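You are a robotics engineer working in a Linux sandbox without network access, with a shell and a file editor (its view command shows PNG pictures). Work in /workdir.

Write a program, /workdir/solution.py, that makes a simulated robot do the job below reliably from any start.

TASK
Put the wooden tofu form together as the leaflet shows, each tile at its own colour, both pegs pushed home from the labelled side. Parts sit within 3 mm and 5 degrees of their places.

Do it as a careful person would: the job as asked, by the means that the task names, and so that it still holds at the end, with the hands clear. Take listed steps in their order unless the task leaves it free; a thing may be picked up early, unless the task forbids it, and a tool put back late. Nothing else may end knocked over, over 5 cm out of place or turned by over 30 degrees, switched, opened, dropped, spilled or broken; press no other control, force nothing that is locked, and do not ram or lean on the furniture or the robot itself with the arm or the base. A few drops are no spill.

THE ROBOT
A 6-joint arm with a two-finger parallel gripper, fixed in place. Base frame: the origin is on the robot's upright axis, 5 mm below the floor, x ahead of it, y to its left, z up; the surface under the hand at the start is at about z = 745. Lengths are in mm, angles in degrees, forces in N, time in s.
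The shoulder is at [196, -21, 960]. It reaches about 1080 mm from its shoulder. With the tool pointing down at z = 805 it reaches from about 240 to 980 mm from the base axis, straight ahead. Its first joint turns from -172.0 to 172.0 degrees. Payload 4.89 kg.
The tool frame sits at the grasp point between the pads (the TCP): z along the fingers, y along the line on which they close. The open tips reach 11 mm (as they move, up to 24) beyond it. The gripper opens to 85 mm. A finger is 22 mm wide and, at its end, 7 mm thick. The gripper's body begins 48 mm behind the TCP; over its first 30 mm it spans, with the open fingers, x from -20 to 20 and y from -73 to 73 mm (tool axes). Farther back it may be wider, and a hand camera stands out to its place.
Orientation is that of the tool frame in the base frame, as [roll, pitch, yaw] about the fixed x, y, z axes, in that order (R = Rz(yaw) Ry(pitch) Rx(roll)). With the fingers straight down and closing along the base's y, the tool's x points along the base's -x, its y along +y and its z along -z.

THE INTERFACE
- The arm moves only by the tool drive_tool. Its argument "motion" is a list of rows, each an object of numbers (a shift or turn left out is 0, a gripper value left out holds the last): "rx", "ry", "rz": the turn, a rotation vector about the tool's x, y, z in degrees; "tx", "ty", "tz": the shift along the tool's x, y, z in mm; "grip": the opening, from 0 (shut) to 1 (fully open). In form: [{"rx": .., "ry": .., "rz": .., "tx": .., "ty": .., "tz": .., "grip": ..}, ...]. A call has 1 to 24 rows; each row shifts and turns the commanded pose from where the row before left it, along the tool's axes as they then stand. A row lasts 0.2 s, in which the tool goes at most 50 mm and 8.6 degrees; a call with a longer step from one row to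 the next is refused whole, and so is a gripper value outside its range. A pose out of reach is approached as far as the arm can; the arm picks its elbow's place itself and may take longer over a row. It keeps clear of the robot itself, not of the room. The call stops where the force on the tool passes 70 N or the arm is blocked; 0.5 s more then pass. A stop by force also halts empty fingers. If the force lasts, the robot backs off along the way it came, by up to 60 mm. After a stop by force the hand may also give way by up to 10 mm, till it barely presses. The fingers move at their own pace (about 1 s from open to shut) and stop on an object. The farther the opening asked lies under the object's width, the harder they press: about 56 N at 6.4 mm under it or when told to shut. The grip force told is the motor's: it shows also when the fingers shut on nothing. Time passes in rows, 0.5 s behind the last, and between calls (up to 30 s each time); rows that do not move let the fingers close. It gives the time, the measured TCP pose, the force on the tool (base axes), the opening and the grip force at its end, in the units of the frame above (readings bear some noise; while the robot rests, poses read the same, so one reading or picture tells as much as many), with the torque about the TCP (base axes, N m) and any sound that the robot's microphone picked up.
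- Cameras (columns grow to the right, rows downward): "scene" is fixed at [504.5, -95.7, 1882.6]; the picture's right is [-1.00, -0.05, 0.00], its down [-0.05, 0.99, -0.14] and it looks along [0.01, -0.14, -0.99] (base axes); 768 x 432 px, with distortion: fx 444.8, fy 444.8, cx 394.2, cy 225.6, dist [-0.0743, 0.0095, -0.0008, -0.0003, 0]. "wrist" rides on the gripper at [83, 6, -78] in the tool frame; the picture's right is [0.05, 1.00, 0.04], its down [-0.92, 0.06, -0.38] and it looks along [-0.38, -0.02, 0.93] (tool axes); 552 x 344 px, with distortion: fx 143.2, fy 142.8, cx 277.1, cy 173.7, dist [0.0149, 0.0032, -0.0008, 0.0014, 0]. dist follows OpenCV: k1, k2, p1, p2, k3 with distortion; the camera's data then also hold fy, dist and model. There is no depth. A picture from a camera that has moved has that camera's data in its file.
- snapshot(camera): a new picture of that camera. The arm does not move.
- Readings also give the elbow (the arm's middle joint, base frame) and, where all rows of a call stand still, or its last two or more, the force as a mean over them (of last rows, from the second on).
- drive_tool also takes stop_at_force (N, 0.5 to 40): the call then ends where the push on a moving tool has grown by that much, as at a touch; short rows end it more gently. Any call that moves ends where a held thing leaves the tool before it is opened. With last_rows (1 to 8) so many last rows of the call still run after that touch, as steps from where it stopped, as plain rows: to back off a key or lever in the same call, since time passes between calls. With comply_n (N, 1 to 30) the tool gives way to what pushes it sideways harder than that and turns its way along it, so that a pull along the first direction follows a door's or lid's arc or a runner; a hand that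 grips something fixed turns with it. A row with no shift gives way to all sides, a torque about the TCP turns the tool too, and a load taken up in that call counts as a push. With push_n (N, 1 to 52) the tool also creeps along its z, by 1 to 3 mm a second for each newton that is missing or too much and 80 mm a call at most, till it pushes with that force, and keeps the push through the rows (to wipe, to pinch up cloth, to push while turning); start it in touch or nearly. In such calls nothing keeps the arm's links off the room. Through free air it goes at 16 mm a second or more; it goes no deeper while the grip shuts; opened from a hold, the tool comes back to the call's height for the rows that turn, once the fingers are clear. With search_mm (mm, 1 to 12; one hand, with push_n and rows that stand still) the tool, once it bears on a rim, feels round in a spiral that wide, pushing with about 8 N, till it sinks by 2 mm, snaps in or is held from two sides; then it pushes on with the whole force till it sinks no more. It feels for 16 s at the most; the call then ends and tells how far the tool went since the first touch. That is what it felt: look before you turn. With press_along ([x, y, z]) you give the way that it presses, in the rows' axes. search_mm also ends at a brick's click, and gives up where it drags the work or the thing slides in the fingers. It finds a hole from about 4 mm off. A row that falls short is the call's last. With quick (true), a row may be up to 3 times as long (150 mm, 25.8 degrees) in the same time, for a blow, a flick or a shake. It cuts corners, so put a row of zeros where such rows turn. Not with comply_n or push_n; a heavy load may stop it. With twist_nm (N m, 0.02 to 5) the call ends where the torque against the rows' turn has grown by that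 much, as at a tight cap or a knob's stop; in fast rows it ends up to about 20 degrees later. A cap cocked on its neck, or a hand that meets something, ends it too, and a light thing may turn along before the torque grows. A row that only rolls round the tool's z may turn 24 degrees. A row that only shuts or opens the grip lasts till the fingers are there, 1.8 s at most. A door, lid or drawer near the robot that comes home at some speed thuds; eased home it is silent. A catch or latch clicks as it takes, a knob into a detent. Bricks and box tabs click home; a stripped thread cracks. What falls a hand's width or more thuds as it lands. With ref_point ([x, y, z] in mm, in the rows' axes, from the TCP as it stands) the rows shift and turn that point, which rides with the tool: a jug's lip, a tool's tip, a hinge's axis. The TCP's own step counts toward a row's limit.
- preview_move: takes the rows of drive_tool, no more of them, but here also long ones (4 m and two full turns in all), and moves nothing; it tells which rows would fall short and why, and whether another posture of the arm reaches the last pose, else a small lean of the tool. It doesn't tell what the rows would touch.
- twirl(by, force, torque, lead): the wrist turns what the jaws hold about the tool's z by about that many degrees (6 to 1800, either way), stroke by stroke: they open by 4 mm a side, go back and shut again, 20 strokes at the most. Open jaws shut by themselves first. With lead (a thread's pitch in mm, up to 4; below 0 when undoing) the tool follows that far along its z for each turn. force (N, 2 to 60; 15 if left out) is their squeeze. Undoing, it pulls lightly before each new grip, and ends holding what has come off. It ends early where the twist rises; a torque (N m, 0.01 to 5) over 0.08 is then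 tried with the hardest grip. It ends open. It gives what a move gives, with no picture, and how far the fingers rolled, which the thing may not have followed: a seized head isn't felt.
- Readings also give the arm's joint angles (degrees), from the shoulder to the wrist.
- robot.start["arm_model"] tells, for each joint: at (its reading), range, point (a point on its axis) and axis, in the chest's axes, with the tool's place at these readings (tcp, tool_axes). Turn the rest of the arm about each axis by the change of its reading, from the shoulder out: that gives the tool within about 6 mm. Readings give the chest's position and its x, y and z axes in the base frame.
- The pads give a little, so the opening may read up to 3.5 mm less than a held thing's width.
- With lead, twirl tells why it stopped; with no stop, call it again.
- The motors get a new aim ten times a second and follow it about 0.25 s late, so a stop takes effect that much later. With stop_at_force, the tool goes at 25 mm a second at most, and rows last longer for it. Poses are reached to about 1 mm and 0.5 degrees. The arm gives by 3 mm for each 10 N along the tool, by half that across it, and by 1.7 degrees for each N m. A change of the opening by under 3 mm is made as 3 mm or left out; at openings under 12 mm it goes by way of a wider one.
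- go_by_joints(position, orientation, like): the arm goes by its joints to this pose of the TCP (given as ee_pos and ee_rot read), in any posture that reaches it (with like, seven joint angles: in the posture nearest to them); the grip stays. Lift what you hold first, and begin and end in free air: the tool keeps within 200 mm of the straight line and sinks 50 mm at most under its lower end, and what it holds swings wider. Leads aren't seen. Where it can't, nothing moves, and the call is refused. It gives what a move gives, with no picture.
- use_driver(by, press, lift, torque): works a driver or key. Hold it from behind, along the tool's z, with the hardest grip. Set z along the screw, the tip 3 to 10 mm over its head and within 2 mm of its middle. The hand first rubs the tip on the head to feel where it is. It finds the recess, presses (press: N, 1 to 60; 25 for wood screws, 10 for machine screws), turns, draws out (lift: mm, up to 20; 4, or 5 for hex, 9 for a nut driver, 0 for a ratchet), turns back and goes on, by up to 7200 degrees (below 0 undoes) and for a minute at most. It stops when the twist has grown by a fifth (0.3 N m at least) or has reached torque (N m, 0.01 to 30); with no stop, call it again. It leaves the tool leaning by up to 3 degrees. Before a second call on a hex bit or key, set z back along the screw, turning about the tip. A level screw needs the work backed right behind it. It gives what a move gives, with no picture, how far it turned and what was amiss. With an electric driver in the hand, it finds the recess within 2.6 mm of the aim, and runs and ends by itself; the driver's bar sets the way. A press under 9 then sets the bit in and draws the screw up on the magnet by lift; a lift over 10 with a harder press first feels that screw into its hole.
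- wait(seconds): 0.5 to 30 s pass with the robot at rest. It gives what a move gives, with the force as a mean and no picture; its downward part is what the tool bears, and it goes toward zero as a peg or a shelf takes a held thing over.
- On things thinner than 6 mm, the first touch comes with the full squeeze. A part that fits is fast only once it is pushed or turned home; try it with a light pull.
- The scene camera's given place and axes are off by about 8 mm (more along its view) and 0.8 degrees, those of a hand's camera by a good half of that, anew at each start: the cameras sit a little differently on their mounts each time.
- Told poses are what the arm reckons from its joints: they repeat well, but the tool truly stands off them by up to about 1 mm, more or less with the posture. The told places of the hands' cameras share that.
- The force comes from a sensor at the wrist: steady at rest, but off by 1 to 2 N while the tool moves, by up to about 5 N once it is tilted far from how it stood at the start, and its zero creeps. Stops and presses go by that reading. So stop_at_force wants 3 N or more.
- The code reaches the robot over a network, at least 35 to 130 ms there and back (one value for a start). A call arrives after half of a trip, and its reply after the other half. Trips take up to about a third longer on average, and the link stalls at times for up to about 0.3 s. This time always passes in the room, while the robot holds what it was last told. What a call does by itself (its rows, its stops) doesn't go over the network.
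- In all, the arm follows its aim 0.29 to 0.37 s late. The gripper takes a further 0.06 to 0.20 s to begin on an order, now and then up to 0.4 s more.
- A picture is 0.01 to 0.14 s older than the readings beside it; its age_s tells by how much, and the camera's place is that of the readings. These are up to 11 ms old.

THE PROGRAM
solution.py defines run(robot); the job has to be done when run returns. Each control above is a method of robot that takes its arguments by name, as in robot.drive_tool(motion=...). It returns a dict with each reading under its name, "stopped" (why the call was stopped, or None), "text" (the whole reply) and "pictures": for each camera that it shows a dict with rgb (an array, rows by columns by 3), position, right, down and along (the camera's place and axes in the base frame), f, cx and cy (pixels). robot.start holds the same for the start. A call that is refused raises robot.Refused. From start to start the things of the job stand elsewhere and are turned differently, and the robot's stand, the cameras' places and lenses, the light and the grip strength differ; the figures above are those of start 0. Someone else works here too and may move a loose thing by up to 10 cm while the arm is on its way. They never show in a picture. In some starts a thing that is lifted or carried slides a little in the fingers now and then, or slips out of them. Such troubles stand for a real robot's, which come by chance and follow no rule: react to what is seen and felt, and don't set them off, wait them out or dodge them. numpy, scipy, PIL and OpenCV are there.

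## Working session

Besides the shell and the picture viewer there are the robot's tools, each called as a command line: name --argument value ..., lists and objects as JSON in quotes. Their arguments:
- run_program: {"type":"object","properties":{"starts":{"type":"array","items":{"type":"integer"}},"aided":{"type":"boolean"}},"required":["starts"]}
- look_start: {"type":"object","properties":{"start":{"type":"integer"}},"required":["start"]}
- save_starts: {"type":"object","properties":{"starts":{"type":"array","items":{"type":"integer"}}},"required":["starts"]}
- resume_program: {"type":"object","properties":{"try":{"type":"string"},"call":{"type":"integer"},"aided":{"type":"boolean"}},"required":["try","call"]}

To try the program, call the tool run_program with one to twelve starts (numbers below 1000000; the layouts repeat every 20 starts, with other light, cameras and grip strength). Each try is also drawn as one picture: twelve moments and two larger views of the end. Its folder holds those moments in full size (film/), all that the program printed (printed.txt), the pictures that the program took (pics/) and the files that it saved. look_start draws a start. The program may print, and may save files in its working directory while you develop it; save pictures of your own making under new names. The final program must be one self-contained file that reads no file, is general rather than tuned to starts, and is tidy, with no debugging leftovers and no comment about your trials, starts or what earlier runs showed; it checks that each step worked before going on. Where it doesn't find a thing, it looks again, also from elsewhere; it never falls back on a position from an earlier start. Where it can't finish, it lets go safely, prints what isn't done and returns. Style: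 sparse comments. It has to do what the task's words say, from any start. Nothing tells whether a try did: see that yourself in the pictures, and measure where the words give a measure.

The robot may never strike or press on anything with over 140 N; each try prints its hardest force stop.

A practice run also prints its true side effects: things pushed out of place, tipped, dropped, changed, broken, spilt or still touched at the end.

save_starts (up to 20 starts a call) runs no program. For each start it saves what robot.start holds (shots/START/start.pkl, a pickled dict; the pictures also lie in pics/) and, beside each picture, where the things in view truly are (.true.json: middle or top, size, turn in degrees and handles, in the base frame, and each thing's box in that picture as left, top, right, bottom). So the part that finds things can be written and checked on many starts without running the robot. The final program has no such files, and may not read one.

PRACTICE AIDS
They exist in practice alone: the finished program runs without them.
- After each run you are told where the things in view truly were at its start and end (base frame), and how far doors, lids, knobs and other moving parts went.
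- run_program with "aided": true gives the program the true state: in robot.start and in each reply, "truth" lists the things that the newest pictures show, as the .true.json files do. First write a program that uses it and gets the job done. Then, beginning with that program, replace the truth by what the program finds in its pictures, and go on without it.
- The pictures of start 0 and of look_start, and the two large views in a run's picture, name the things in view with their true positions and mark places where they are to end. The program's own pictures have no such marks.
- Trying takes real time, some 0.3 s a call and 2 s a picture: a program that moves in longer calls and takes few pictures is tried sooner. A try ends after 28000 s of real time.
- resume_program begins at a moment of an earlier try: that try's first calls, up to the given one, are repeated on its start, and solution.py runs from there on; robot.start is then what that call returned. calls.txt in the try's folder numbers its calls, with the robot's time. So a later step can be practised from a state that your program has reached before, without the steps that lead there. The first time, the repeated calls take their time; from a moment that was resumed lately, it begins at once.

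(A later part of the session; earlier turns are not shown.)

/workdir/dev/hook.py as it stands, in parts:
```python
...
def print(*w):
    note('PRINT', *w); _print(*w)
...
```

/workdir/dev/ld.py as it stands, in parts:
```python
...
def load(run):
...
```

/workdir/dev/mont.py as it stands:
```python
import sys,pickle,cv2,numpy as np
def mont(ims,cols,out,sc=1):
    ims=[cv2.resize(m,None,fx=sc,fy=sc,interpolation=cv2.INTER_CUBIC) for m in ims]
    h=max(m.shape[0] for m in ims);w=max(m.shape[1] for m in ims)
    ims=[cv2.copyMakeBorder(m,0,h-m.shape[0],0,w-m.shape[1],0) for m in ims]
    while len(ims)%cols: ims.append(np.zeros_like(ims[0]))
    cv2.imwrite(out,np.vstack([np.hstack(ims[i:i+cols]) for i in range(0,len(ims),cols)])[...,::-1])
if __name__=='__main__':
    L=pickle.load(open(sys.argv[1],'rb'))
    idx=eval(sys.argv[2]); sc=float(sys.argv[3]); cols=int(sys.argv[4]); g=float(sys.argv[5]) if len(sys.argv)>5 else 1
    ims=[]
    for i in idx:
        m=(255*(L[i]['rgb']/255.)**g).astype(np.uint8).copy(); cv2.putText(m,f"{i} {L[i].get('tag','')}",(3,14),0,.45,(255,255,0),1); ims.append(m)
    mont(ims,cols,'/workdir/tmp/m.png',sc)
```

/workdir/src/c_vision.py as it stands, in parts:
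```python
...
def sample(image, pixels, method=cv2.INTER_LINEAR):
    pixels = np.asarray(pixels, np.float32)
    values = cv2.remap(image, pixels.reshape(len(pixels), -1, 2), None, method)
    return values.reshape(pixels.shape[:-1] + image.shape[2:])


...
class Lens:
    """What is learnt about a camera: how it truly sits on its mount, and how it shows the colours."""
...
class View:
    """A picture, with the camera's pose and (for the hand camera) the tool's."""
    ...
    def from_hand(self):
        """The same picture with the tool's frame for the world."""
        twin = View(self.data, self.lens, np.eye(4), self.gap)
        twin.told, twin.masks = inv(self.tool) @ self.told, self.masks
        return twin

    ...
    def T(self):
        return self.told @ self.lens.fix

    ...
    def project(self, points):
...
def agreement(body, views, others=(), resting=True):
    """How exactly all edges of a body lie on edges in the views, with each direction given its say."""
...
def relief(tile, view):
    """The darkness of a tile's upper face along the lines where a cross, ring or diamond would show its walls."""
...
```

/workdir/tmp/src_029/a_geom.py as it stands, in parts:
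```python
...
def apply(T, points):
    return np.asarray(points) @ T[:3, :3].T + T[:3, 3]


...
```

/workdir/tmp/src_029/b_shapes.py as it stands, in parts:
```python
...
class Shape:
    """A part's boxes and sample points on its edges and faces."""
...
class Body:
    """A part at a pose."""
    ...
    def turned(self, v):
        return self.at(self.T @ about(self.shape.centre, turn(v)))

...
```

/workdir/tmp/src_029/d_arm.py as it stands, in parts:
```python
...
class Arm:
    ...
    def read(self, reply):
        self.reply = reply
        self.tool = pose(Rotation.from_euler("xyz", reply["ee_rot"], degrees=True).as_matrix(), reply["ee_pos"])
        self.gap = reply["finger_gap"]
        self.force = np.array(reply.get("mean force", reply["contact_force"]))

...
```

run_program --starts '[210,211,227,17,102,207,101,108]' --aided true

```text
start 210: the program ran to its end; ended at 1425 s after 905 calls; force stops 0; side effects: none; picture: runs/030_start210/film.png
truly, at the start (base frame, mm): mould base middle [666.0, -329.0, 815.0], turned -134.0 degrees; mould side middle [931.0, -127.0, 780.0], turned 46.0 degrees; mould side middle [892.0, -63.0, 780.0], turned 44.0 degrees; green pattern tile middle [241.0, -486.0, 752.0], turned 6.0 degrees; press block middle [705.0, -476.0, 776.0], turned 98.0 degrees; yellow pattern tile middle [436.0, -295.0, 752.0], turned -82.0 degrees; press block middle [414.0, -524.0, 785.0], turned -168.0 degrees; red pattern tile middle [309.0, -416.0, 752.0], turned 60.0 degrees; press block middle [345.0, -616.0, 785.0], turned -32.0 degrees; cross board middle [546.0, -544.0, 777.0], turned 50.0 degrees; cross board middle [509.0, -514.0, 777.0], turned 50.0 degrees; cross board middle [425.0, -658.0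, 777.0], turned 49.0 degrees; cross board middle [414.0, -629.0, 777.0], turned -129.0 degrees; press bar middle [840.0, -30.0, 762.0], turned 46.0 degrees; locking peg middle [767.0, 75.0, 755.0], turned 19.0 degrees; locking peg middle [683.0, -9.0, 755.0], turned -88.0 degrees
truly, at the end (base frame, mm): mould base middle [667.0, -330.0, 815.0], turned -134.0 degrees; mould side middle [644.0, -308.0, 793.0], turned 46.0 degrees; mould side middle [690.0, -353.0, 793.0], turned 46.0 degrees; press block middle [712.0, -285.0, 810.0], turned 46.0 degrees; press block middle [667.0, -329.0, 810.0], turned 136.0 degrees; press block middle [622.0, -376.0, 810.0], turned 46.0 degrees; cross board middle [645.0, -353.0, 796.0], turned -44.0 degrees; cross board middle [689.0, -307.0, 796.0], turned -44.0 degrees; cross board middle [600.0, -400.0, 796.0], turned -44.0 degrees; cross board middle [734.0, -261.0, 796.0], turned 136.0 degrees; press bar middle [668.0, -330.0, 850.0], turned 46.0 degrees; locking peg middle [764.0, -233.0, 868.0], turned -134.0 degrees; locking peg middle [573.0, -430.0, 868.0], turned -134.0 degrees; mould leaflet middle [872.0, -560.0, 878.0], turned -133.0 degrees; mould bar board middle [866.0, -63.0, 756.0], turned -134.0 degrees
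green tile: it slipped out of the fingers
The tofu form is put together.
filled 15 real 1302 cpu 47

start 211: the program ran to its end; ended at 1258 s after 740 calls; force stops 0; side effects: none; picture: runs/030_start211/film.png
truly, at the start (base frame, mm): mould base middle [576.0, -410.0, 794.0], turned -51.0 degrees; mould side middle [857.0, -224.0, 763.0], turned 41.0 degrees; mould side middle [825.0, -187.0, 763.0], turned 41.0 degrees; green pattern tile middle [192.0, -570.0, 750.0], turned -50.0 degrees; press block middle [756.0, -389.0, 759.0], turned -157.0 degrees; yellow pattern tile middle [342.0, -418.0, 748.0], turned -64.0 degrees; press block middle [356.0, -523.0, 767.0], turned -78.0 degrees; red pattern tile middle [248.0, -487.0, 748.0], turned 121.0 degrees; press block middle [245.0, -593.0, 767.0], turned 68.0 degrees; cross board middle [436.0, -600.0, 760.0], turned 36.0 degrees; cross board middle [413.0, -547.0, 760.0], turned 48.0 degrees; cross board middle [310.0, -684.0, 760.0], turned 47.0 degrees; cross board middle [293.0, -618.0, 760.0], turned 47.0 degrees; press bar middle [801.0, -143.0, 747.0], turned 44.0 degrees; locking peg middle [854.0, 68.0, 740.0], turned -107.0 degrees; locking peg middle [686.0, -47.0, 740.0], turned -122.0 degrees
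truly, at the end (base frame, mm): mould base middle [578.0, -408.0, 794.0], turned -51.0 degrees; mould side middle [555.0, -427.0, 775.0], turned 129.0 degrees; mould side middle [601.0, -390.0, 775.0], turned -52.0 degrees; press block middle [542.0, -363.0, 790.0], turned 129.0 degrees; press block middle [614.0, -454.0, 790.0], turned 39.0 degrees; press block middle [578.0, -409.0, 790.0], turned -51.0 degrees; cross board middle [632.0, -477.0, 778.0], turned -142.0 degrees; cross board middle [523.0, -340.0, 778.0], turned -141.0 degrees; cross board middle [596.0, -431.0, 778.0], turned 39.0 degrees; cross board middle [560.0, -386.0, 778.0], turned -141.0 degrees; press bar middle [578.0, -408.0, 826.0], turned -51.0 degrees; locking peg middle [501.0, -310.0, 843.0], turned -51.0 degrees; locking peg middle [657.0, -505.0, 843.0], turned -51.0 degrees; mould tile board middle [327.0, -564.0, 741.0], turned -144.0 degrees; mould leaflet middle [809.0, -680.0, 864.0], turned -138.0 degrees; mould bar board middle [803.0, -162.0, 741.0], turned -139.0 degrees
The tofu form is put together.
filled 15 real 1139 cpu 41

start 227: the program ran to its end; ended at 1373 s after 880 calls; force stops 0; side effects: none; picture: runs/030_start227/film.png
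truly, at the start (base frame, mm): mould base middle [487.0, -411.0, 807.0], turned 130.0 degrees; mould side middle [751.0, -275.0, 773.0], turned 35.0 degrees; mould side middle [720.0, -231.0, 773.0], turned 35.0 degrees; green pattern tile middle [28.0, -543.0, 749.0], turned -90.0 degrees; press block middle [467.0, -672.0, 768.0], turned -141.0 degrees; yellow pattern tile middle [109.0, -457.0, 744.0], turned 17.0 degrees; press block middle [186.0, -594.0, 777.0], turned 172.0 degrees; red pattern tile middle [140.0, -535.0, 761.0], turned -148.0 degrees; press block middle [82.0, -635.0, 777.0], turned 10.0 degrees; cross board middle [301.0, -655.0, 770.0], turned 32.0 degrees; cross board middle [276.0, -615.0, 770.0], turned -172.0 degrees; cross board middle [176.0, -733.0, 770.0], turned 32.0 degrees; cross board middle [176.0, -700.0, 770.0], turned 30.0 degrees; press bar middle [684.0, -179.0, 755.0], turned -158.0 degrees; locking peg middle [761.0, -37.0, 756.0], turned 37.0 degrees; locking peg middle [622.0, -138.0, 756.0], turned -71.0 degrees
truly, at the end (base frame, mm): mould base middle [485.0, -412.0, 807.0], turned 131.0 degrees; mould side middle [461.0, -433.0, 785.0], turned -49.0 degrees; mould side middle [509.0, -392.0, 785.0], turned -49.0 degrees; press block middle [526.0, -461.0, 802.0], turned -140.0 degrees; press block middle [443.0, -364.0, 802.0], turned -140.0 degrees; press block middle [485.0, -412.0, 802.0], turned 40.0 degrees; cross board middle [464.0, -388.0, 789.0], turned -139.0 degrees; cross board middle [506.0, -436.0, 789.0], turned 40.0 degrees; cross board middle [547.0, -485.0, 789.0], turned 40.0 degrees; cross board middle [423.0, -340.0, 789.0], turned 40.0 degrees; press bar middle [485.0, -413.0, 841.0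], turned 131.0 degrees; locking peg middle [571.0, -516.0, 859.0], turned 131.0 degrees; locking peg middle [396.0, -311.0, 859.0], turned 130.0 degrees; mould leaflet middle [641.0, -756.0, 871.0], turned -146.0 degrees; mould tile board middle [186.0, -609.0, 749.0], turned -148.0 degrees
green tile: the arm doesn't reach there
locking peg: it slipped out of the fingers
The tofu form is put together.
filled 15 real 1267 cpu 48

start 17: the program ran to its end; ended at 1348 s after 801 calls; force stops 0; side effects: none; picture: runs/030_start17/film.png
truly, at the start (base frame, mm): mould base middle [544.0, -325.0, 802.0], turned -149.0 degrees; mould side middle [832.0, -116.0, 769.0], turned 44.0 degrees; mould side middle [797.0, -80.0, 769.0], turned 44.0 degrees; green pattern tile middle [84.0, -449.0, 742.0], turned -149.0 degrees; press block middle [443.0, -218.0, 765.0], turned 94.0 degrees; yellow pattern tile middle [284.0, -340.0, 750.0], turned 164.0 degrees; press block middle [291.0, -478.0, 773.0], turned 60.0 degrees; red pattern tile middle [230.0, -434.0, 758.0], turned -146.0 degrees; press block middle [183.0, -538.0, 773.0], turned -113.0 degrees; cross board middle [387.0, -544.0, 766.0], turned 34.0 degrees; cross board middle [362.0, -506.0, 766.0], turned 34.0 degrees; cross board middle [269.0, -622.0, 766.0], turned 34.0 degrees; cross board middle [244.0, -584.0, 766.0], turned 34.0 degrees; press bar middle [747.0, -31.0, 752.0], turned -130.0 degrees; locking peg middle [758.0, 74.0, 753.0], turned 171.0 degrees; locking peg middle [584.0, -66.0, 751.0], turned 34.0 degrees
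truly, at the end (base frame, mm): mould base middle [551.0, -333.0, 802.0], turned -149.0 degrees; mould side middle [567.0, -359.0, 781.0], turned 31.0 degrees; mould side middle [535.0, -307.0, 781.0], turned 31.0 degrees; press block middle [603.0, -302.0, 797.0], turned 31.0 degrees; press block middle [500.0, -365.0, 797.0], turned -59.0 degrees; press block middle [551.0, -334.0, 797.0], turned 121.0 degrees; cross board middle [577.0, -317.0, 784.0], turned -59.0 degrees; cross board middle [473.0, -381.0, 784.0], turned -59.0 degrees; cross board middle [525.0, -348.0, 784.0], turned -59.0 degrees; cross board middle [629.0, -286.0, 784.0], turned -59.0 degrees; press bar middle [552.0, -333.0, 835.0], turned -148.0 degrees; locking peg middle [663.0, -267.0, 852.0], turned -149.0 degrees; locking peg middle [442.0, -402.0, 852.0], turned -149.0 degrees; mould leaflet middle [756.0, -591.0, 869.0], turned -131.0 degrees; mould bar board middle [773.0, -55.0, 746.0], turned -136.0 degrees
The tofu form is put together.
filled 15 real 1273 cpu 41

start 102: the program ran to its end; ended at 1241 s after 774 calls; force stops 0; side effects: none; picture: runs/030_start102/film.png
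truly, at the start (base frame, mm): mould base middle [714.0, -309.0, 805.0], turned -139.0 degrees; mould side middle [973.0, -70.0, 771.0], turned 52.0 degrees; mould side middle [907.0, -31.0, 771.0], turned 48.0 degrees; green pattern tile middle [274.0, -547.0, 749.0], turned 99.0 degrees; press block middle [368.0, -362.0, 767.0], turned 31.0 degrees; yellow pattern tile middle [469.0, -347.0, 756.0], turned -120.0 degrees; press block middle [445.0, -503.0, 775.0], turned -81.0 degrees; red pattern tile middle [392.0, -446.0, 760.0], turned -133.0 degrees; press block middle [389.0, -577.0, 775.0], turned 124.0 degrees; cross board middle [579.0, -519.0, 768.0], turned -134.0 degrees; cross board middle [544.0, -487.0, 768.0], turned 47.0 degrees; cross board middle [478.0, -627.0, 768.0], turned 47.0 degrees; cross board middle [444.0, -594.0, 768.0], turned 47.0 degrees; press bar middle [905.0, 24.0, 753.0], turned 48.0 degrees; locking peg middle [907.0, 158.0, 754.0], turned 114.0 degrees; locking peg middle [786.0, -2.0, 754.0], turned 45.0 degrees
truly, at the end (base frame, mm): mould base middle [713.0, -308.0, 805.0], turned -139.0 degrees; mould side middle [692.0, -284.0, 784.0], turned -139.0 degrees; mould side middle [734.0, -332.0, 784.0], turned 41.0 degrees; press block middle [713.0, -308.0, 801.0], turned -49.0 degrees; press block middle [760.0, -267.0, 801.0], turned -139.0 degrees; press block middle [665.0, -350.0, 801.0], turned 41.0 degrees; cross board middle [736.0, -287.0, 787.0], turned 131.0 degrees; cross board middle [642.0, -370.0, 787.0], turned 131.0 degrees; cross board middle [689.0, -329.0, 787.0], turned -49.0 degrees; cross board middle [784.0, -246.0, 787.0], turned -49.0 degrees; press bar middle [713.0, -308.0, 839.0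], turned 41.0 degrees; locking peg middle [612.0, -398.0, 858.0], turned -139.0 degrees; locking peg middle [816.0, -222.0, 857.0], turned -139.0 degrees; mould leaflet middle [940.0, -532.0, 869.0], turned -148.0 degrees; mould tile board middle [455.0, -505.0, 747.0], turned -133.0 degrees
The tofu form is put together.
filled 15 real 1149 cpu 52

start 207: the program ran to its end; ended at 1399 s after 983 calls; force stops 0; side effects: none; picture: runs/030_start207/film.png
truly, at the start (base frame, mm): mould base middle [487.0, -411.0, 807.0], turned 130.0 degrees; mould side middle [750.0, -275.0, 773.0], turned 35.0 degrees; mould side middle [720.0, -232.0, 773.0], turned 35.0 degrees; green pattern tile middle [28.0, -544.0, 749.0], turned -90.0 degrees; press block middle [467.0, -672.0, 768.0], turned -141.0 degrees; yellow pattern tile middle [108.0, -457.0, 744.0], turned 17.0 degrees; press block middle [186.0, -594.0, 777.0], turned 172.0 degrees; red pattern tile middle [140.0, -535.0, 761.0], turned -148.0 degrees; press block middle [82.0, -635.0, 777.0], turned 10.0 degrees; cross board middle [301.0, -655.0, 770.0], turned 32.0 degrees; cross board middle [276.0, -615.0, 770.0], turned -172.0 degrees; cross board middle [176.0, -733.0, 770.0], turned 32.0 degrees; cross board middle [176.0, -700.0, 770.0], turned 30.0 degrees; press bar middle [684.0, -180.0, 755.0], turned -158.0 degrees; locking peg middle [761.0, -37.0, 756.0], turned 37.0 degrees; locking peg middle [622.0, -138.0, 756.0], turned -71.0 degrees
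truly, at the end (base frame, mm): mould base middle [485.0, -413.0, 807.0], turned 128.0 degrees; mould side middle [460.0, -432.0, 785.0], turned -52.0 degrees; mould side middle [510.0, -393.0, 785.0], turned -52.0 degrees; press block middle [524.0, -463.0, 802.0], turned -142.0 degrees; press block middle [485.0, -413.0, 802.0], turned 128.0 degrees; press block middle [445.0, -363.0, 802.0], turned 38.0 degrees; cross board middle [465.0, -388.0, 789.0], turned -142.0 degrees; cross board middle [505.0, -438.0, 789.0], turned 38.0 degrees; cross board middle [544.0, -487.0, 789.0], turned 38.0 degrees; cross board middle [426.0, -338.0, 789.0], turned -142.0 degrees; press bar middle [485.0, -413.0, 841.0], turned 129.0 degrees; locking peg middle [567.0, -520.0, 859.0], turned 128.0 degrees; locking peg middle [400.0, -308.0, 859.0], turned 128.0 degrees; mould leaflet middle [640.0, -757.0, 871.0], turned -146.0 degrees; mould tile board middle [186.0, -609.0, 749.0], turned -148.0 degrees
green tile: the fingers met something beside it
green tile: the arm doesn't reach there
The tofu form is put together.
filled 15 real 1333 cpu 63

start 101: the program ran to its end; ended at 1248 s after 751 calls; force stops 0; side effects: none; picture: runs/030_start101/film.png
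truly, at the start (base frame, mm): mould base middle [487.0, -431.0, 807.0], turned -44.0 degrees; mould side middle [338.0, -632.0, 777.0], turned 50.0 degrees; mould side middle [303.0, -602.0, 777.0], turned 50.0 degrees; green pattern tile middle [122.0, -542.0, 752.0], turned -157.0 degrees; press block middle [430.0, -653.0, 773.0], turned -143.0 degrees; yellow pattern tile middle [760.0, 3.0, 767.0], turned 9.0 degrees; press block middle [735.0, -78.0, 781.0], turned -118.0 degrees; red pattern tile middle [197.0, -424.0, 752.0], turned 67.0 degrees; press block middle [659.0, -126.0, 781.0], turned -83.0 degrees; cross board middle [842.0, -126.0, 774.0], turned 39.0 degrees; cross board middle [816.0, -94.0, 774.0], turned 64.0 degrees; cross board middle [741.0, -208.0, 774.0], turned 39.0 degrees; cross board middle [715.0, -176.0, 774.0], turned 39.0 degrees; press bar middle [245.0, -564.0, 761.0], turned 59.0 degrees; locking peg middle [690.0, 45.0, 755.0], turned -86.0 degrees; locking peg middle [555.0, -159.0, 755.0], turned -57.0 degrees
truly, at the end (base frame, mm): mould base middle [489.0, -428.0, 807.0], turned -43.0 degrees; mould side middle [470.0, -449.0, 788.0], turned 137.0 degrees; mould side middle [508.0, -408.0, 788.0], turned 137.0 degrees; press block middle [448.0, -390.0, 803.0], turned -43.0 degrees; press block middle [530.0, -467.0, 803.0], turned -43.0 degrees; press block middle [489.0, -429.0, 803.0], turned 47.0 degrees; cross board middle [428.0, -371.0, 791.0], turned -133.0 degrees; cross board middle [469.0, -410.0, 791.0], turned -133.0 degrees; cross board middle [550.0, -486.0, 791.0], turned -133.0 degrees; cross board middle [510.0, -448.0, 791.0], turned -133.0 degrees; press bar middle [489.0, -429.0, 837.0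], turned 137.0 degrees; locking peg middle [576.0, -510.0, 854.0], turned -43.0 degrees; locking peg middle [403.0, -346.0, 854.0], turned -43.0 degrees; mould bar board middle [278.0, -581.0, 756.0], turned -130.0 degrees; mould leaflet middle [736.0, -631.0, 879.0], turned -126.0 degrees
The tofu form is put together.
filled 15 real 1197 cpu 42

start 108: the program ran to its end; ended at 1541 s after 959 calls; force stops 0; side effects: none; picture: runs/030_start108/film.png
truly, at the start (base frame, mm): mould base middle [505.0, -424.0, 801.0], turned -154.0 degrees; mould side middle [780.0, -274.0, 771.0], turned 30.0 degrees; mould side middle [757.0, -233.0, 771.0], turned 30.0 degrees; green pattern tile middle [10.0, -612.0, 746.0], turned 64.0 degrees; press block middle [383.0, -288.0, 767.0], turned -76.0 degrees; yellow pattern tile middle [230.0, -485.0, 761.0], turned 16.0 degrees; press block middle [181.0, -601.0, 775.0], turned 150.0 degrees; red pattern tile middle [102.0, -460.0, 746.0], turned -164.0 degrees; press block middle [112.0, -643.0, 775.0], turned 42.0 degrees; cross board middle [287.0, -615.0, 768.0], turned 39.0 degrees; cross board middle [274.0, -595.0, 768.0], turned 36.0 degrees; cross board middle [192.0, -706.0, 768.0], turned 36.0 degrees; cross board middle [168.0, -672.0, 768.0], turned 36.0 degrees; press bar middle [736.0, -205.0, 755.0], turned 30.0 degrees; locking peg middle [642.0, -93.0, 749.0], turned -14.0 degrees; locking peg middle [652.0, -163.0, 756.0], turned -31.0 degrees
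truly, at the end (base frame, mm): mould base middle [509.0, -431.0, 801.0], turned -154.0 degrees; mould side middle [521.0, -456.0, 782.0], turned 26.0 degrees; mould side middle [497.0, -405.0, 782.0], turned 26.0 degrees; press block middle [559.0, -406.0, 797.0], turned -154.0 degrees; press block middle [458.0, -456.0, 797.0], turned 26.0 degrees; press block middle [509.0, -431.0, 797.0], turned -64.0 degrees; cross board middle [433.0, -468.0, 785.0], turned -64.0 degrees; cross board middle [585.0, -394.0, 785.0], turned 116.0 degrees; cross board middle [534.0, -419.0, 785.0], turned -64.0 degrees; cross board middle [483.0, -443.0, 785.0], turned -64.0 degrees; press bar middle [508.0, -431.0, 831.0], turned -154.0 degrees; locking peg middle [617.0, -380.0, 848.0], turned -154.0 degrees; locking peg middle [401.0, -484.0, 848.0], turned -154.0 degrees; mould leaflet middle [594.0, -747.0, 873.0], turned -136.0 degrees; mould bar board middle [740.0, -205.0, 750.0], turned -150.0 degrees
yellow tile: it slipped out of the fingers
press bar: the fingers met something beside it
locking peg: it slipped out of the fingers
The tofu form is put together.
filled 15 real 1373 cpu 68
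```

```bash
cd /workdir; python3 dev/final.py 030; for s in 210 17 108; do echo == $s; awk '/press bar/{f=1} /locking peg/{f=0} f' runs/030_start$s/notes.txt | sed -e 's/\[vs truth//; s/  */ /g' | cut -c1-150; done
```

```text
030_start101 15 side 0.7/0.0 tile 1.3/0.0 ross 1.2/0.0 lock 1.0/0.0  bar 1.2/0.0 peg 2.6/3.0 [ 0.1 -0.5  0.1] [ 0.6 -2.5  0.1]
030_start102 15 side 0.4/0.0 tile 0.5/0.0 ross 0.9/0.0 lock 0.8/0.0  bar 0.7/0.0 peg 1.3/1.0 [ 0.5  0.6 -1.1] [ 0.6 -0.4 -0.1]
030_start108 15 side 0.9/0.0 tile 1.7/180.0 ross 0.8/0.0 lock 0.7/0.0  bar 1.3/0.0 peg 1.7/2.0 [ 0.3 -0.4 -0.2] [ 0.6 -1.6 -0.2]
030_start17 15 side 0.9/0.0 tile 1.4/0.0 ross 1.4/0.0 lock 1.6/0.0  bar 1.1/1.0 peg 1.5/1.0 [-0.7 -0.9 -1. ] [-0.4  1.  -1. ]
030_start207 15 side 1.1/0.0 tile 1.4/0.0 ross 1.0/0.0 lock 1.3/0.0  bar 0.8/1.0 peg 1.5/2.0 [ 0.2 -0.9 -1.3] [ 0.1  0.2 -1.3]
030_start210 15 side 1.0/0.0 tile 1.2/0.0 ross 1.3/0.0 lock 1.4/0.0  bar 1.0/0.0 peg 1.1/1.0 [-0.6  0.3 -0.9] [ 0.7 -0.3 -0.9]
030_start211 15 side 0.9/1.0 tile 1.0/0.0 ross 1.6/1.0 lock 1.0/0.0  bar 0.1/0.0 peg 1.7/2.0 [-0.2 -0.1 -0.1] [ 0.7 -1.6 -0.1]
030_start227 15 side 1.2/0.0 tile 1.6/1.0 ross 1.4/1.0 lock 1.5/1.0  bar 1.3/1.0 peg 1.8/2.2 [ 0.1  1.2 -1.3] [-0.4 -1.2 -1.3]
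== 210
987s p124 press bar
992s p126 seen 0.96 [ 0. -0. 1.] 0.01 8.50 [-0.03 -0.04 0.1 ] y-0.6 t0/0]
992s p126 plan 0.22 54.41 [-48.01 0. 24.64] 0.00
1006s p127 pre-grasp 0.90 [ 0.08 -0.04 0.07] y-0.6 t0/0]
1010s p127 at grasp [ 0.32 -0.76 -0.54 0.3 0. 0.02]
1012s p127 gap 38.30 38.41 76.90 [ 0.87 -0.73 0.93]
1020s p128 held 0.16 0.80 0.80 [-0.41 0.08 0. 0. 0.06]
1020s p128 base 0.92 0.89 [ 0.04 0.73 0.02 -0.06]
1023s p129 held 0.16 0.79 0.79 [0.03 0.05 0. 0. 0.02]
1023s p129 base 0.92 0.94 [-0.09 -0.33 -0.02 0.02]
1027s p129 aligned [-0.01 0.02 47.35] [ 0.12 0.17 55.73] [0. 0.]
1031s p129 feel 0 [-0.43 0.41 39.6 ] [-0.43 0.57 39.4 ] [ 1.2 -0.8 -0.4]
1036s p129 seated [-0.94 0.53 -0.66] [-0.94 0.68 -0.38] [ 1.1 -0.6 3. ]
1046s p131 base 0.91 0.83 [-0.34 0.04 -0.06 -0. ]
1046s p131 merits [1.95 1.14 1.86 1.45 1.22 1.11 1.1 0.86 0.75 0.96 0.74 0.78 0.7 ]
1046s p131 inspect 0.93 [-0.67 0.28 -0.7 0.27 0.16 0.02] [ 0.35 -0.27 -0.9 ] y-0.0 t0/0]
== 17
999s p110 press bar
1005s p112 seen 0.95 [ 0. -0. 1.] 0.01 8.09 [-0.54 0.83 -0.08] y0.5 t0/0]
1005s p112 plan 0.21 52.37 [-45.47 0. 24.77] 0.00
1019s p113 pre-grasp 0.90 [-0.5 0.83 -0.11] y0.5 t0/0]
1023s p113 at grasp [-0.78 -0.71 0.57 -0.1 -0.19 0.17]
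1025s p113 gap 36.50 36.37 56.80 [ 0.32 -0.78 0.77]
1034s p114 held 0.16 0.86 0.86 [ 0.12 -0.11 0. 0. -0.36]
1034s p114 base 0.91 0.91 [-0.07 0.22 -0.04 0.01]
1037s p115 held 0.16 0.86 0.86 [ 0.01 0.08 0. -0. -0.07]
1037s p115 base 0.91 0.94 [-0. -0.12 -0.01 0.05]
1046s p115 aligned [-0.73 0.12 45.6 ] [-0.62 1.31 53.04] [0. 0.]
1049s p115 feel 0 [-0.48 0. 37.33] [-0.44 0.3 41.6 ] [-1.6 -2.5 -0.4]
1058s p115 aligned [-0.25 0.53 38.19] [-0.17 0.81 44.74] [-0.27 0.24]
1060s p115 feel 1 [ 0.1 0.4 38.39] [ 0.13 0.23 34.55] [ 0.2 -1.1 -0.8]
1066s p115 seated [-0.23 0.11 -0.7 ] [-0.23 -0.51 -0.92] [ 0.1 -0.1 3.9]
1077s p117 base 0.90 0.88 [ 0.17 0.27 -0.14 -0.12]
1077s p117 merits [1.87 1.32 1.78 1.78 0.98 1.27 1.14 0.95 0.64 0.75 0.61 0.63 0.62]
1077s p117 inspect 0.89 [-0.47 -0.25 -1.2 0.32 -0.45 -0.01] [-0.03 0.78 -1.25] y-0.1 t0/0]
== 108
1096s p141 press bar
1101s p143 seen 0.92 [-0. -0. 1.] 0.00 7.49 [-0.72 -0.24 -0.77] y0.1 t0/0]
1101s p143 plan 0.22 49.67 [-42.09 0. 24.93] 0.00
1114s p144 pre-grasp 0.86 [-0.46 -0.21 -0.91] y0.1 t0/0]
1118s p144 at grasp [-0.23 0.47 -7.84 -0. 0.17 -0.19]
1118s p144 gap 49.10 33.67 0.00 [-1.1 0.9 1.2]
1121s p144 PRINT press bar: the fingers met something beside it
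1121s p144 press bar
1128s p146 seen 0.96 [-0. -0. 1.] 0.02 7.91 [-0.78 -0.3 -0.31] y0.1 t0/0]
1128s p146 plan 0.22 49.67 [42.09 -0. 24.93] 0.00
1144s p147 pre-grasp 0.89 [-0.74 -0.37 -0.28] y0.0 t0/0]
1149s p147 at grasp [-0.45 -0.04 -0.15 0.1 0.12 0.32]
1150s p147 gap 33.50 33.67 40.60 [ 0.22 -0.57 0.03]
1161s p148 held 0.16 0.70 0.70 [ 0.26 -0.12 0. -0. -0.13]
1161s p148 base 0.74 0.84 [ 0.06 -0.2 0.05 -0. ]
1165s p149 held 0.16 0.77 0.77 [-0.01 -0.05 0. -0. 0.01]
1165s p149 base 0.88 0.90 [ 0.01 0.19 -0.06 -0.04]
1173s p149 aligned [-0.31 0.54 42.66] [-0.17 1.08 50.94] [0. 0.]
1177s p149 feel 0 [-0.02 0.85 34.79] [-0.02 1.4 33.46] [ 0.3 0. -1. ]
1182s p149 seated [-0.06 0.77 -0.16] [-0.05 1.33 0.18] [ 0. -1.3 0.6]
1192s p151 base 0.86 0.79 [ 0.29 0.26 0.03 -0.14]
1192s p151 merits [1.87 1.26 1.76 1.4 1.1 1.11 1.12 0.9 0.64 0.71 0.57 0.74 0.76]
1192s p151 inspect 0.84 [ 0.26 0.41 -0.74 0.34 -0.2 0.1 ] [-0.32 -0.03 -0.5 ] y-0.1 t0/0]
```

```bash
cd /workdir; awk '/ tile/{f=1} /cross board/{f=0} f' runs/030_start108/notes.txt | grep -E "tile|PRINT|detour|  plan|  seen|put down|stock|stopped|relief|inspect" | sed -e 's/\[vs truth//; s/  */ /g' | cut -c1-170; echo; awk '/locking peg/{f=1} f' runs/030_start101/notes.txt | grep -vE " base | held |merits" | sed -e 's/\[vs truth//; s/  */ /g' | cut -c1-150
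```

```text
205s p36 green tile
212s p38 seen 0.95 [0. 0. 1.] 7.13 -2.60 [-0.55 0.01 -0.44] y-0.4 t7/0]
212s p38 plan 2.92 61.36 [ 0. 0. 22.89] 0.00
236s p40 relief 2.47 2.47
240s p41 relief 8.44 4.89
295s p45 inspect 0.98 [-0.81 0.56 -0.33 0.23 0.39 0.19] [-0.85 0.29 -1.43] y0.1 t0/0]
295s p45 red tile
300s p47 seen 1.00 [ 0. -0. 1.] 0.00 2.93 [-0.58 2.56 1.79] y0.5 t0/0]
300s p47 plan 2.02 61.36 [ 0. 0. 22.89] 0.00
327s p49 relief 9.12 9.12
384s p53 inspect 0.95 [ 0.56 -0.42 -0.32 -0.23 0.5 0.22] [-0.42 0.36 -1.41] y0.2 t1/0]
384s p53 yellow tile
389s p55 seen 0.81 [-0. -0. 1.] 0.00 15.06 [-0.53 0.84 -1.08] y0.8 t0/0]
389s p55 plan 1.33 61.36 [ 0. 0. 25.7] 0.00
415s p57 relief 19.45 19.45
418s p57 stopped: stopped in row 15: the held thing left the tool; the commanded pose is now the measured one
420s p57 PRINT yellow tile: it slipped out of the fingers
420s p57 yellow tile
432s p61 stock upright tile 0.94 [0. 0. 1.] [-0.32 0.53 -0.32] y0.3 t18/160]
437s p63 seen 0.85 [0. 0. 1.] 18.04 19.92 [-0.36 0.73 -0.45] y0.3 t18/160]
437s p63 detour 2.79 61.36 [ 0. 0. 25.7 127.28 127.28 0. ] [(18.0), (0.0)] [0. 0. 1.] [ 494.48 -247.16 739.25]
484s p65 put down 1.88 [0. 0. 1.] 0.02 [ 0. -0.8 0.8]
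488s p65 yellow tile
497s p67 seen 0.91 [-0. -0. 1.] 0.00 0.37 [ -1.12 0.93 -159.77] y-0.8 t0/179]
502s p69 inspect 0.93 [ -0.44 -0.74 0.81 -15.78 0.03 0.03] [-0.21 -0.05 -1.38] y-0.0 t16/16]
528s p73 inspect 0.82 [-0.38 -0.3 0.18 0.02 0.03 -0.03] [-2.74 5.13 -1.08] y-0.1 t0/16]
533s p75 inspect 0.87 [-0.05 0.73 0.43 14.54 -0. 0.05] [-0.88 -0.06 -1.6 ] y-0.0 t14/15]
560s p79 inspect 0.87 [ 0.05 -0.44 0.07 -0.38 -0.09 0.03] [ 1.26 -4.72 -1.22] y-0.0 t0/15]
560s p79 yellow tile
566s p81 seen 0.92 [-0. -0. 1.] 0.00 0.07 [ -0.97 1.01 -160.07] y-0.6 t0/179]
566s p81 plan 1.33 61.36 [ 0. 0. 25.7] 0.00
587s p83 relief 2.46 2.46
590s p84 relief 2.39 2.84
592s p85 relief 3.62 4.49
595s p86 relief 3.24 5.05
598s p87 relief 2.46 5.19
600s p88 relief 2.92 4.34
636s p92 inspect 0.97 [ 0.25 -0.06 0.76 -0.28 -1.23 0.04] [-0.36 -0.23 -0.52] y-0.0 t1/180]

986s p116 locking peg
992s p118 seen 1.00 [-0. 0. 1.] 0.00 0.74 [ 0.42 -0.06 0.33] y-0.0 t0/0]
992s p118 plan 4.21 30.87 [ 0. -27.65 26.21] 15.00
1009s p119 pre-grasp 1.00 [ 0.51 -0.02 0.4 ] y0.4 t0/0]
1013s p119 at grasp [-0.5 -0.53 -0.18 -0.03 -0. 0.13]
1016s p119 gap 14.80 14.87 92.00 [-0.42 -0.22 0.11]
1032s p120 touch 0.54 [-0.52 -0.91 0.5 ]
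1042s p121 aligned [ 0.66 -38.32 0.64]
1045s p121 pushed [ -0.24 -25.66 -0.13] [-0.53 -1.33 -0.3 ] False
1045s p122 peg at [ -0.32 -27.28 -0.15]
1047s p122 pushed [ -0.31 -18.84 -0.43] [-1.9 -3.07 -1.1 ] False
1047s p123 peg at [ 0.1 -21.31 -0.47]
1050s p123 pushed [ -0.11 -12.69 -0.55] [ 0.39 -2.97 -0.6 ] False
1050s p124 peg at [ -0.32 -13.05 -0.5 ]
1052s p124 pushed [-0.24 -4.43 -0.4 ] [-1.15 -2.54 -0.6 ] False
1052s p125 peg at [-0.47 -4.11 -0.45]
1054s p125 pushed [-0.42 0.41 -0.55] [-0.81 -3.17 -1. ] False
1054s p126 peg at [-0.43 -0.27 -0.53]
1068s p126 squeeze 36.70 37.20 31.60 0.00 [-0.31 -0.68 -0.57]
1070s p126 squeeze 32.70 33.10 31.60 0.00 [-0.22 -0.73 -0.64]
1072s p126 squeeze 28.60 31.60 31.60 25.40 [-0.29 1.66 -0.29]
1073s p126 squeeze 27.10 31.60 31.60 36.50 [ 1.29 1.25 -0.59]
1079s p126 squeeze 25.60 31.20 31.60 36.60 [-0.18 -0.07 -0.48]
1094s p126 pressed [(-118.96387301946532), (-21.435242063716583), (115.43213303919995)] -1.51 [-0.4 0.1 0.9]
1100s p128 inspect 0.88 [ 0.47 -0.06 0.54 2.81 -0.38 0.46] [ 0.56 -0.97 0.61] y-0.0 t3/3]
1100s p128 locking peg
1106s p130 seen 1.00 [ 0. -0. 1.] 0.00 -0.33 [ 0.01 -0.93 -0.73] y-0.2 t0/0]
1106s p130 plan 4.44 30.87 [ 0. -21.38 27.04] 0.00
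1119s p131 pre-grasp 0.98 [-0.15 -0.89 -0.24] y0.1 t0/0]
1123s p131 at grasp [ 0.02 -0.64 -0.57 0.1 0.1 -0.06]
1125s p131 gap 14.80 14.87 91.40 [-0.2 -0.33 -0.02]
1143s p132 touch -0.06 [ 0.07 -0.64 0.2 ]
1154s p133 aligned [ 0.28 -38.37 -0.27]
1157s p133 pushed [ 0.09 -26.39 -0.04] [ 1.6 -2.63 -0.8 ] False
1157s p134 peg at [ -0.27 -27.57 -0.1 ]
1159s p134 pushed [ 0.06 -19.92 -0.57] [ 0.03 -3.18 -0.8 ] False
1159s p135 peg at [ 0. -24.01 -0.57]
1174s p135 squeeze 59.90 60.50 52.05 0.00 [-0.57 -0.27 -0.25]
1175s p135 squeeze 56.00 56.40 52.05 0.90 [-0.78 0.84 -1.16]
1177s p135 squeeze 51.90 52.40 52.05 0.20 [ 0.31 0.81 -1.53]
1178s p135 squeeze 47.90 52.00 52.05 34.10 [-2.07 -1.32 -0.85]
1181s p135 squeeze 46.05 47.60 52.05 14.50 [-0.27 0.66 4.61]
1182s p135 squeeze 46.05 47.60 52.05 14.20 [0.05 0.77 4.82]
1184s p135 squeeze 46.05 47.60 52.05 13.70 [0.05 0.84 4.87]
1192s p135 squeeze 52.70 53.20 31.60 0.00 [-0.12 -0.35 -0.6 ]
1194s p135 squeeze 48.70 49.10 31.60 0.30 [-0.08 -1.64 -1.43]
1195s p135 squeeze 44.60 45.20 31.60 1.00 [-0.56 -2.26 -1.75]
1197s p135 squeeze 40.70 43.90 31.60 20.70 [ 0.17 -1.09 -3.02]
1198s p135 squeeze 39.40 43.20 31.60 32.00 [ 1.09 -1.03 -3.34]
1205s p135 squeeze 35.70 39.60 31.60 29.00 [-1.48 0.53 -3.18]
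1206s p135 squeeze 35.10 39.30 31.60 24.30 [ 0.5 -1.17 -2.96]
1212s p135 squeeze 31.80 36.00 31.60 28.90 [-1.86 1.26 -3.2 ]
1214s p135 squeeze 31.50 35.20 31.60 24.50 [-0.35 -0.75 -2.25]
1216s p135 squeeze 27.70 34.10 31.60 46.40 [-0.46 0.18 -0.45]
1218s p135 squeeze 29.60 32.80 31.60 38.90 [-0.6 0.78 -0.82]
1219s p135 squeeze 28.30 32.00 31.60 32.00 [-1.1 0.19 -0.42]
1221s p135 squeeze 25.60 32.00 31.60 52.60 [-0.36 -0.43 -0.24]
1235s p135 pressed [(118.96387301946532), (-21.435242063716583), (115.43213303919995)] -1.88 [-2.6 1.1 10.2]
1242s p137 inspect 0.87 [ 0.21 -0.69 0.07 1.1 -1.9 -0.1 ] [ 0.56 0.46 -0.01] y-0.4 t2/3]
1247s p139 inspect 0.91 [ 0.43 -0.4 0.33 0.02 0.05 0.13] [ 0.86 -0.45 -0.01] y-0.1 t0/0]
1248s p139 PRINT The tofu form is put together.
```

```bash
cd /workdir && grep -n "def relief" -A42 src/c_vision.py; python3 - <<'E'
import pickle,numpy as np
d=pickle.load(open('runs/030_start108/log.pkl','rb'))
last={}
for i,l in enumerate(d['log']):
    for t in l['truth'] or []:
        if 'pattern tile' in t['name']:
            k=t['name'];v=(tuple(np.round(np.array(t['centre'])/15)),round(t['tilt']/10))
            if last.get(k)!=v and 'yellow' in k: print(i,k,np.round(t['centre']),t['tilt'],t['yaw'])
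            last[k]=v
E
```

```text
477:def relief(tile, view):
478-    """The darkness of a tile's upper face along the lines where a cross, ring or diamond would show its walls."""
479-    x, y = np.meshgrid(*[np.arange(-21, 21.1, 0.5)] * 2)
480-    points = apply(tile.T, np.stack([x, y, np.full_like(x, 12)], -1) * tile.shape.scale)
481-    face = np.log(sample(view.image, view.project(points), cv2.INTER_CUBIC).sum(2).clip(1))
482-    smooth = cv2.GaussianBlur(cv2.medianBlur(face[::3, ::3].copy(), 5), (0, 0), 0.5)
483-    dark = cv2.resize(smooth, None, fx=3, fy=3)[1:-1, 1:-1] - face
484-    dark -= cv2.GaussianBlur(dark, (0, 0), 4)
485-    toward = unit(apply(inv(tile.T), view.T[:3, 3])[:2])
486-    sums = []
487-    for level in (np.minimum(abs(x), abs(y)), np.hypot(x, y), (abs(x) + abs(y)) / 2 ** 0.5):
488-        dy, dx = np.gradient(level, 0.5)
489-        lines = np.exp(-((level - np.arange(1, 17, 0.4)[:, None, None]) / 0.7) ** 2)
490-        for sign in (1, -1):
491-            walls = lines * np.maximum(sign * (dx * toward[0] + dy * toward[1]), 0)
492-            sums.append((walls * dark).sum((1, 2)) / norm(walls, axis=(1, 2)))
493-    return np.array(sums)
494-
495-
496-def standout(values):
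497-    """The largest value, in standard deviations of the bulk."""
498-    return values.max() / (1.48 * np.median(abs(values)) + 1e-9)
499-
500-
501-class Ground:
502-    """The table top: where the trays lie, and how much bare room there is round a point."""
503-
504-    def __init__(self, plan, table, bodies, shoulder):
505-        self.origin, self.cell, scale = plan.origin, plan.cell, bodies[0].shape.scale
506-        blue = (plan.layer("blue", table + TRAY * scale) > 0.5).astype(np.float32)
507-        trays = cv2.morphologyEx(cv2.morphologyEx(blue, cv2.MORPH_OPEN, disc(2)), cv2.MORPH_CLOSE, disc(20))
508-        self.heights = (table + TRAY * scale * trays).astype(np.float32)
509-        bare = (plan.layer("bare", table) > 0.75) & (trays == 0)
510-        # The leaflet stands at the back, and its white margin looks like bare table.
511-        near = norm(np.indices(bare.shape).T * self.cell + self.origin - shoulder[:2], axis=2) < 660
512-        unprinted = bare | near | (cv2.dilate(trays, disc(20)) > 0)
513-        rooms = [cv2.distanceTransform(m.astype(np.uint8), cv2.DIST_L2, 5) * self.cell for m in (bare, unprinted)]
514-        self.rooms = np.minimum(rooms[0], rooms[1] - 35)
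515-        # The kit is spread out along the table.
516-        places = np.array([b.centre[:2] for b in bodies])
517-        self.middle = places.mean(0)
518-        across = np.linalg.svd(places - self.middle)[2][1]
519-        self.across = across * np.sign(across @ (self.middle - shoulder[:2]))
0 yellow pattern tile [ 230. -485.  761.] 0 16.0
57 yellow pattern tile [ 261. -527.  841.] 0 17.0
58 yellow pattern tile [ 525. -415.  772.] 160 -65.0
65 yellow pattern tile [ 496. -248.  905.] 179 -29.0
83 yellow pattern tile [ 545. -315.  826.] 180 -29.0
84 yellow pattern tile [ 494. -247.  906.] 180 -40.0
89 yellow pattern tile [ 505. -424.  906.] 180 26.0
90 yellow pattern tile [ 505. -424.  819.] 180 26.0
91 yellow pattern tile [ 505. -424.  765.] 180 26.0
165 yellow pattern tile [ 506. -428.  764.] 180 24.0
```

```bash
cd /workdir; cat dev/ld.py; grep -l relief runs/*/notes.txt | wc -l; grep -l relief runs/*/notes.txt | tr '\n' ' ' | sed 's/runs\///g; s/\/notes.txt//g'; grep -n "relief_below" src/*.py
```

```text
import os;os.environ['OMP_NUM_THREADS']='1'
import sys,pickle,time,glob
sys.path.insert(0,'/workdir/dev')
exec(''.join(open(f).read() for f in sorted(glob.glob('/workdir/src/*.py'))))
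np.set_printoptions(suppress=True,precision=2,linewidth=170)
from mont import mont
def load(run):
    run=sorted(glob.glob(f'/workdir/runs/{run}*'))[0]
    d=pickle.load(open(run+'/log.pkl','rb'));pics=sorted(glob.glob(run+'/pics/*_wrist.png'),key=lambda p:int(os.path.basename(p).split('_')[0]))[-len(d['log']):]
    lens=Lens();last=d['log'][-1];lens.fix,lens.white,lens.hue=last['fix'],last['white'],last['hue']
    V=[];sh={}
    def B(t):
        k=(t[0],t[3])
        if k not in sh: sh[k]=Shape(*k)
        return Body(sh[k],t[2],t[1])
    for l,p in zip(d['log'],pics):
        l['rgb']=cv2.imread(p)[...,::-1];v=View(l,lens,l['tool'],l['gap']);v.bodies=[B(t) for t in l['bodies']];v.held=l['held'] and B(l['held']);v.truth=l['truth'];v.file=p;V.append(v)
    return V
def overlay(v,bodies=None,sc=2,at=None,half=70):
    if bodies is None: bodies=v.bodies+([v.held.at(v.tool@v.held.T)] if v.held else [])
    m=cv2.resize((255*(v.image/255.)**.7).astype(np.uint8),None,fx=sc,fy=sc,interpolation=cv2.INTER_CUBIC)
    for b in bodies:
        P=apply(b.T,b.shape.sharp+.1*(b.shape.one+b.shape.other))
        for x,y in ((v.project(P[v.shows(P,bodies)])+.5)*sc-.5).round().astype(int): m[y,x]=(0,255,255)
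    if at is not None:
        x,y=np.clip(v.project(at),half,v.size-half).astype(int)*sc;m=m[y-half*sc:y+half*sc,x-half*sc:x+half*sc]
    return m
def classes(v):
    C=dict(red=(255,0,0),yellow=(255,255,0),light=(255,190,130),dark=(130,50,20),green=(0,200,0),blue=(60,120,255),black=(255,0,255),bare=(120,120,120))
    return np.clip(sum(v.mask(k)[...,None]*np.array(c) for k,c in C.items()),0,255).astype(np.uint8)
if __name__=='__main__':
    V=load(sys.argv[1]);sc=int(os.environ.get('SC',2))
    mont([overlay(V[int(i)],[] if os.environ.get('RAW') else None,sc) for i in sys.argv[2:]],int(os.environ.get('C',2)),'/workdir/tmp/o.png',1)
68
014_start1 014_start10 014_start2 014_start3 014_start5 014_start7 015_start1 015_start12 015_start13 015_start14 015_start3 015_start6 016_start10 016_start12 016_start13 016_start17 016_start18 016_start19 016_start2 016_start3 016_start5 016_start7 017_start0 017_start1 017_start14 017_start15 017_start16 017_start4 017_start6 017_start8 017_start9 019_start0 019_start1 019_start11 019_start16 019_start4 019_start6 019_start9 023_start0 024_start100 024_start101 024_start102 024_start103 024_start104 024_start105 024_start106 024_start107 024_start108 024_start109 025_start110 025_start111 025_start112 025_start113 025_start114 025_start115 025_start116 025_start117 025_start118 025_start119 027_start207 030_start101 030_start102 030_start108 030_start17 030_start207 030_start210 030_start211 030_start227 src/b_shapes.py:115:        self.relief_below = np.inf
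src/b_shapes.py:119:        twin.relief_below = self.relief_below
src/f_grasp.py:264:        if best > min(4.8, self.held.relief_below):
src/f_grasp.py:267:        self.held.relief_below = best if self.held.relief_below == np.inf else 0
```

```bash
cd /workdir && cat > dev/relief.py <<'E'
# collects every pattern check of the logged runs: rectified faces, direction to the camera, truth
exec(open('/workdir/dev/ld.py').read().split("def load")[0])
import re
out=[]
for nf in sorted(glob.glob('/workdir/runs/*/notes.txt')):
    run=os.path.dirname(nf);N=open(nf).read().splitlines()
    idx=[int(re.search(r' p(\d+)',l).group(1)) for l in N if ' relief ' in l]
    if not idx: continue
    d=pickle.load(open(run+'/log.pkl','rb'));pics=sorted(glob.glob(run+'/pics/*_wrist.png'),key=lambda p:int(os.path.basename(p).split('_')[0]))[-len(d['log']):]
    if len(pics)!=len(d['log']): print('skip',run);continue
    lens=Lens();last=d['log'][-1];lens.fix,lens.white,lens.hue=last['fix'],last['white'],last['hue']
    groups=[]
    for i in idx:
        if groups and groups[-1][-1]==i-1: groups[-1].append(i)
        else: groups.append([i])
    for g in groups:
        rec=dict(run=os.path.basename(run),idx=g,faces=[],toward=[],lines=[],tilts=[],cam=[])
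        for i in g:
            l=d['log'][i]
            if not l['held']: continue
            l['rgb']=cv2.imread(pics[i])[...,::-1];v=View(l,lens,l['tool'],l['gap']).from_hand()
            h=(d['log'][i+1]['held'] if i+1<len(d['log']) else None) or l['held']
            if h[0]!='tile': h=l['held']
            tile=Body(Shape('tile',h[3]),h[2],h[1])
            if tile.T[2,2]>0: tile=tile.turned(X*180)
            t0=Body(Shape('tile',h[3]),l['held'][2],h[1])
            if norm(t0.centre-tile.centre)>1.8:
                tile=max((t0,tile),key=lambda b:agreement(b,[v],[],False))
            x,y=np.meshgrid(*[np.arange(-21,21.1,0.5)]*2)
            P=apply(tile.T,np.stack([x,y,np.full_like(x,12)],-1)*tile.shape.scale)
            rec['faces'].append(sample(v.image,v.project(P),cv2.INTER_CUBIC).astype(np.float32))
            rec['cam'].append(apply(inv(tile.T),v.T[:3,3]));rec['lines'].append(relief(tile,v));rec['colour']=h[1];rec['f']=l['f']
            rec['tilts']+=[t['tilt'] for t in l['truth'] or [] if h[1]+' pattern' in t['name'] and norm(np.array(t['centre'])-l['tool'][:3,3])<40]
            l['rgb']=None
        if rec['faces']: out.append(rec)
pickle.dump(out,open('/workdir/tmp/relief.pkl','wb'))
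print(len(out))
E
python3 dev/relief.py && python3 - <<'E'
import pickle,numpy as np,collections
R=pickle.load(open('/workdir/tmp/relief.pkl','rb'))
so=lambda v:v.max()/(1.48*np.median(abs(v))+1e-9)
C=collections.Counter()
for r in R:
    tot=0;best=0
    for L in r['lines']:
        tot=tot+L/L.std();best=max(best,so(L)/1.2,so(tot))
    up=None if not r['tilts'] else np.median(r['tilts'])<90
    k=np.unravel_index(tot.argmax(),tot.shape)
    if up and best>6: C[r['colour'],int(k[0]),round(1+.4*k[1],1)]+=1
    elif best<6.5 or up is not None and not up: print(r['run'],r['idx'][0],r['colour'],up,len(r['lines']),round(best,1),int(k[0]),round(1+.4*k[1],1))
print([(k[0][0],k[1],float(k[2]),n) for k,n in sorted(C.items())])
E
```

```text
281
017_start1 107 red False 6 3.3 5 16.2
017_start1 121 red False 6 5.1 1 9.4
017_start1 142 yellow False 1 3.1 0 5.4
017_start1 150 yellow False 6 4.4 1 6.6
017_start1 167 yellow True 1 5.5 2 13.4
017_start8 65 red False 6 4.6 1 9.8
017_start8 143 yellow False 4 8.3 0 6.6
019_start0 62 red False 6 3.8 0 5.4
019_start6 85 red True 1 5.8 4 11.4
024_start107 72 green False 3 3.6 2 9.4
024_start107 88 green False 6 3.8 0 4.2
024_start108 40 green True 1 4.0 1 3.0
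030_start108 83 yellow False 6 5.2 5 16.6
[('g', 0, 1.8, 1), ('g', 0, 2.2, 2), ('g', 0, 2.6, 21), ('g', 0, 3.0, 50), ('g', 0, 3.4, 14), ('g', 0, 3.8, 1), ('g', 0, 9.0, 1), ('g', 1, 3.8, 1), ('g', 1, 4.2, 1), ('r', 4, 10.2, 1), ('r', 4, 10.6, 18), ('r', 4, 11.0, 67), ('y', 2, 14.6, 11), ('y', 2, 15.0, 3), ('y', 3, 9.8, 4), ('y', 3, 10.2, 40), ('y', 3, 10.6, 27), ('y', 3, 11.0, 3), ('y', 3, 11.4, 1), ('y', 5, 10.2, 1)]
```

```bash
cd /workdir && python3 - <<'E'
import pickle,numpy as np,cv2
R=pickle.load(open('/workdir/tmp/relief.pkl','rb'))
rows=[]
def hp(f):
    g=np.log(f.sum(2).clip(1));return g-cv2.GaussianBlur(g,(0,0),8)
def im(a,k): return cv2.resize(np.clip(128+a*k,0,255).astype(np.uint8),None,fx=2,fy=2)
for c in ('green','yellow','red'):
    F=[]
    for r in R:
        if r['colour']==c and r['tilts'] and np.median(r['tilts'])<90:
            for f,cam in zip(r['faces'],r['cam']):
                k=int(round(np.degrees(np.arctan2(cam[1],cam[0]))/90))
                F.append(np.rot90(hp(f),k))
    F=np.array(F);s=F[:,10:-10,10:-10].std((1,2));o=np.argsort(s)
    rows.append(np.hstack([im(F.mean(0),800)]+[im(F[o[int(q*(len(o)-1))]],800) for q in (0,.05,.15,.3,.5,.8)]))
B=[hp(f) for r in R if r['tilts'] and np.median(r['tilts'])>90 and r['run'] in('017_start8','030_start108') for f in r['faces']]
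rows.append(np.hstack([im(b,800) for b in B[5:12]]))
cv2.imwrite('/workdir/tmp/o.png',np.vstack(rows))
print(R[0]['cam'],len(R),sum(len(r['faces']) for r in R))
E
```

```text
[array([-79.11814526,   3.42858347, 105.75367778])] 281 364
```

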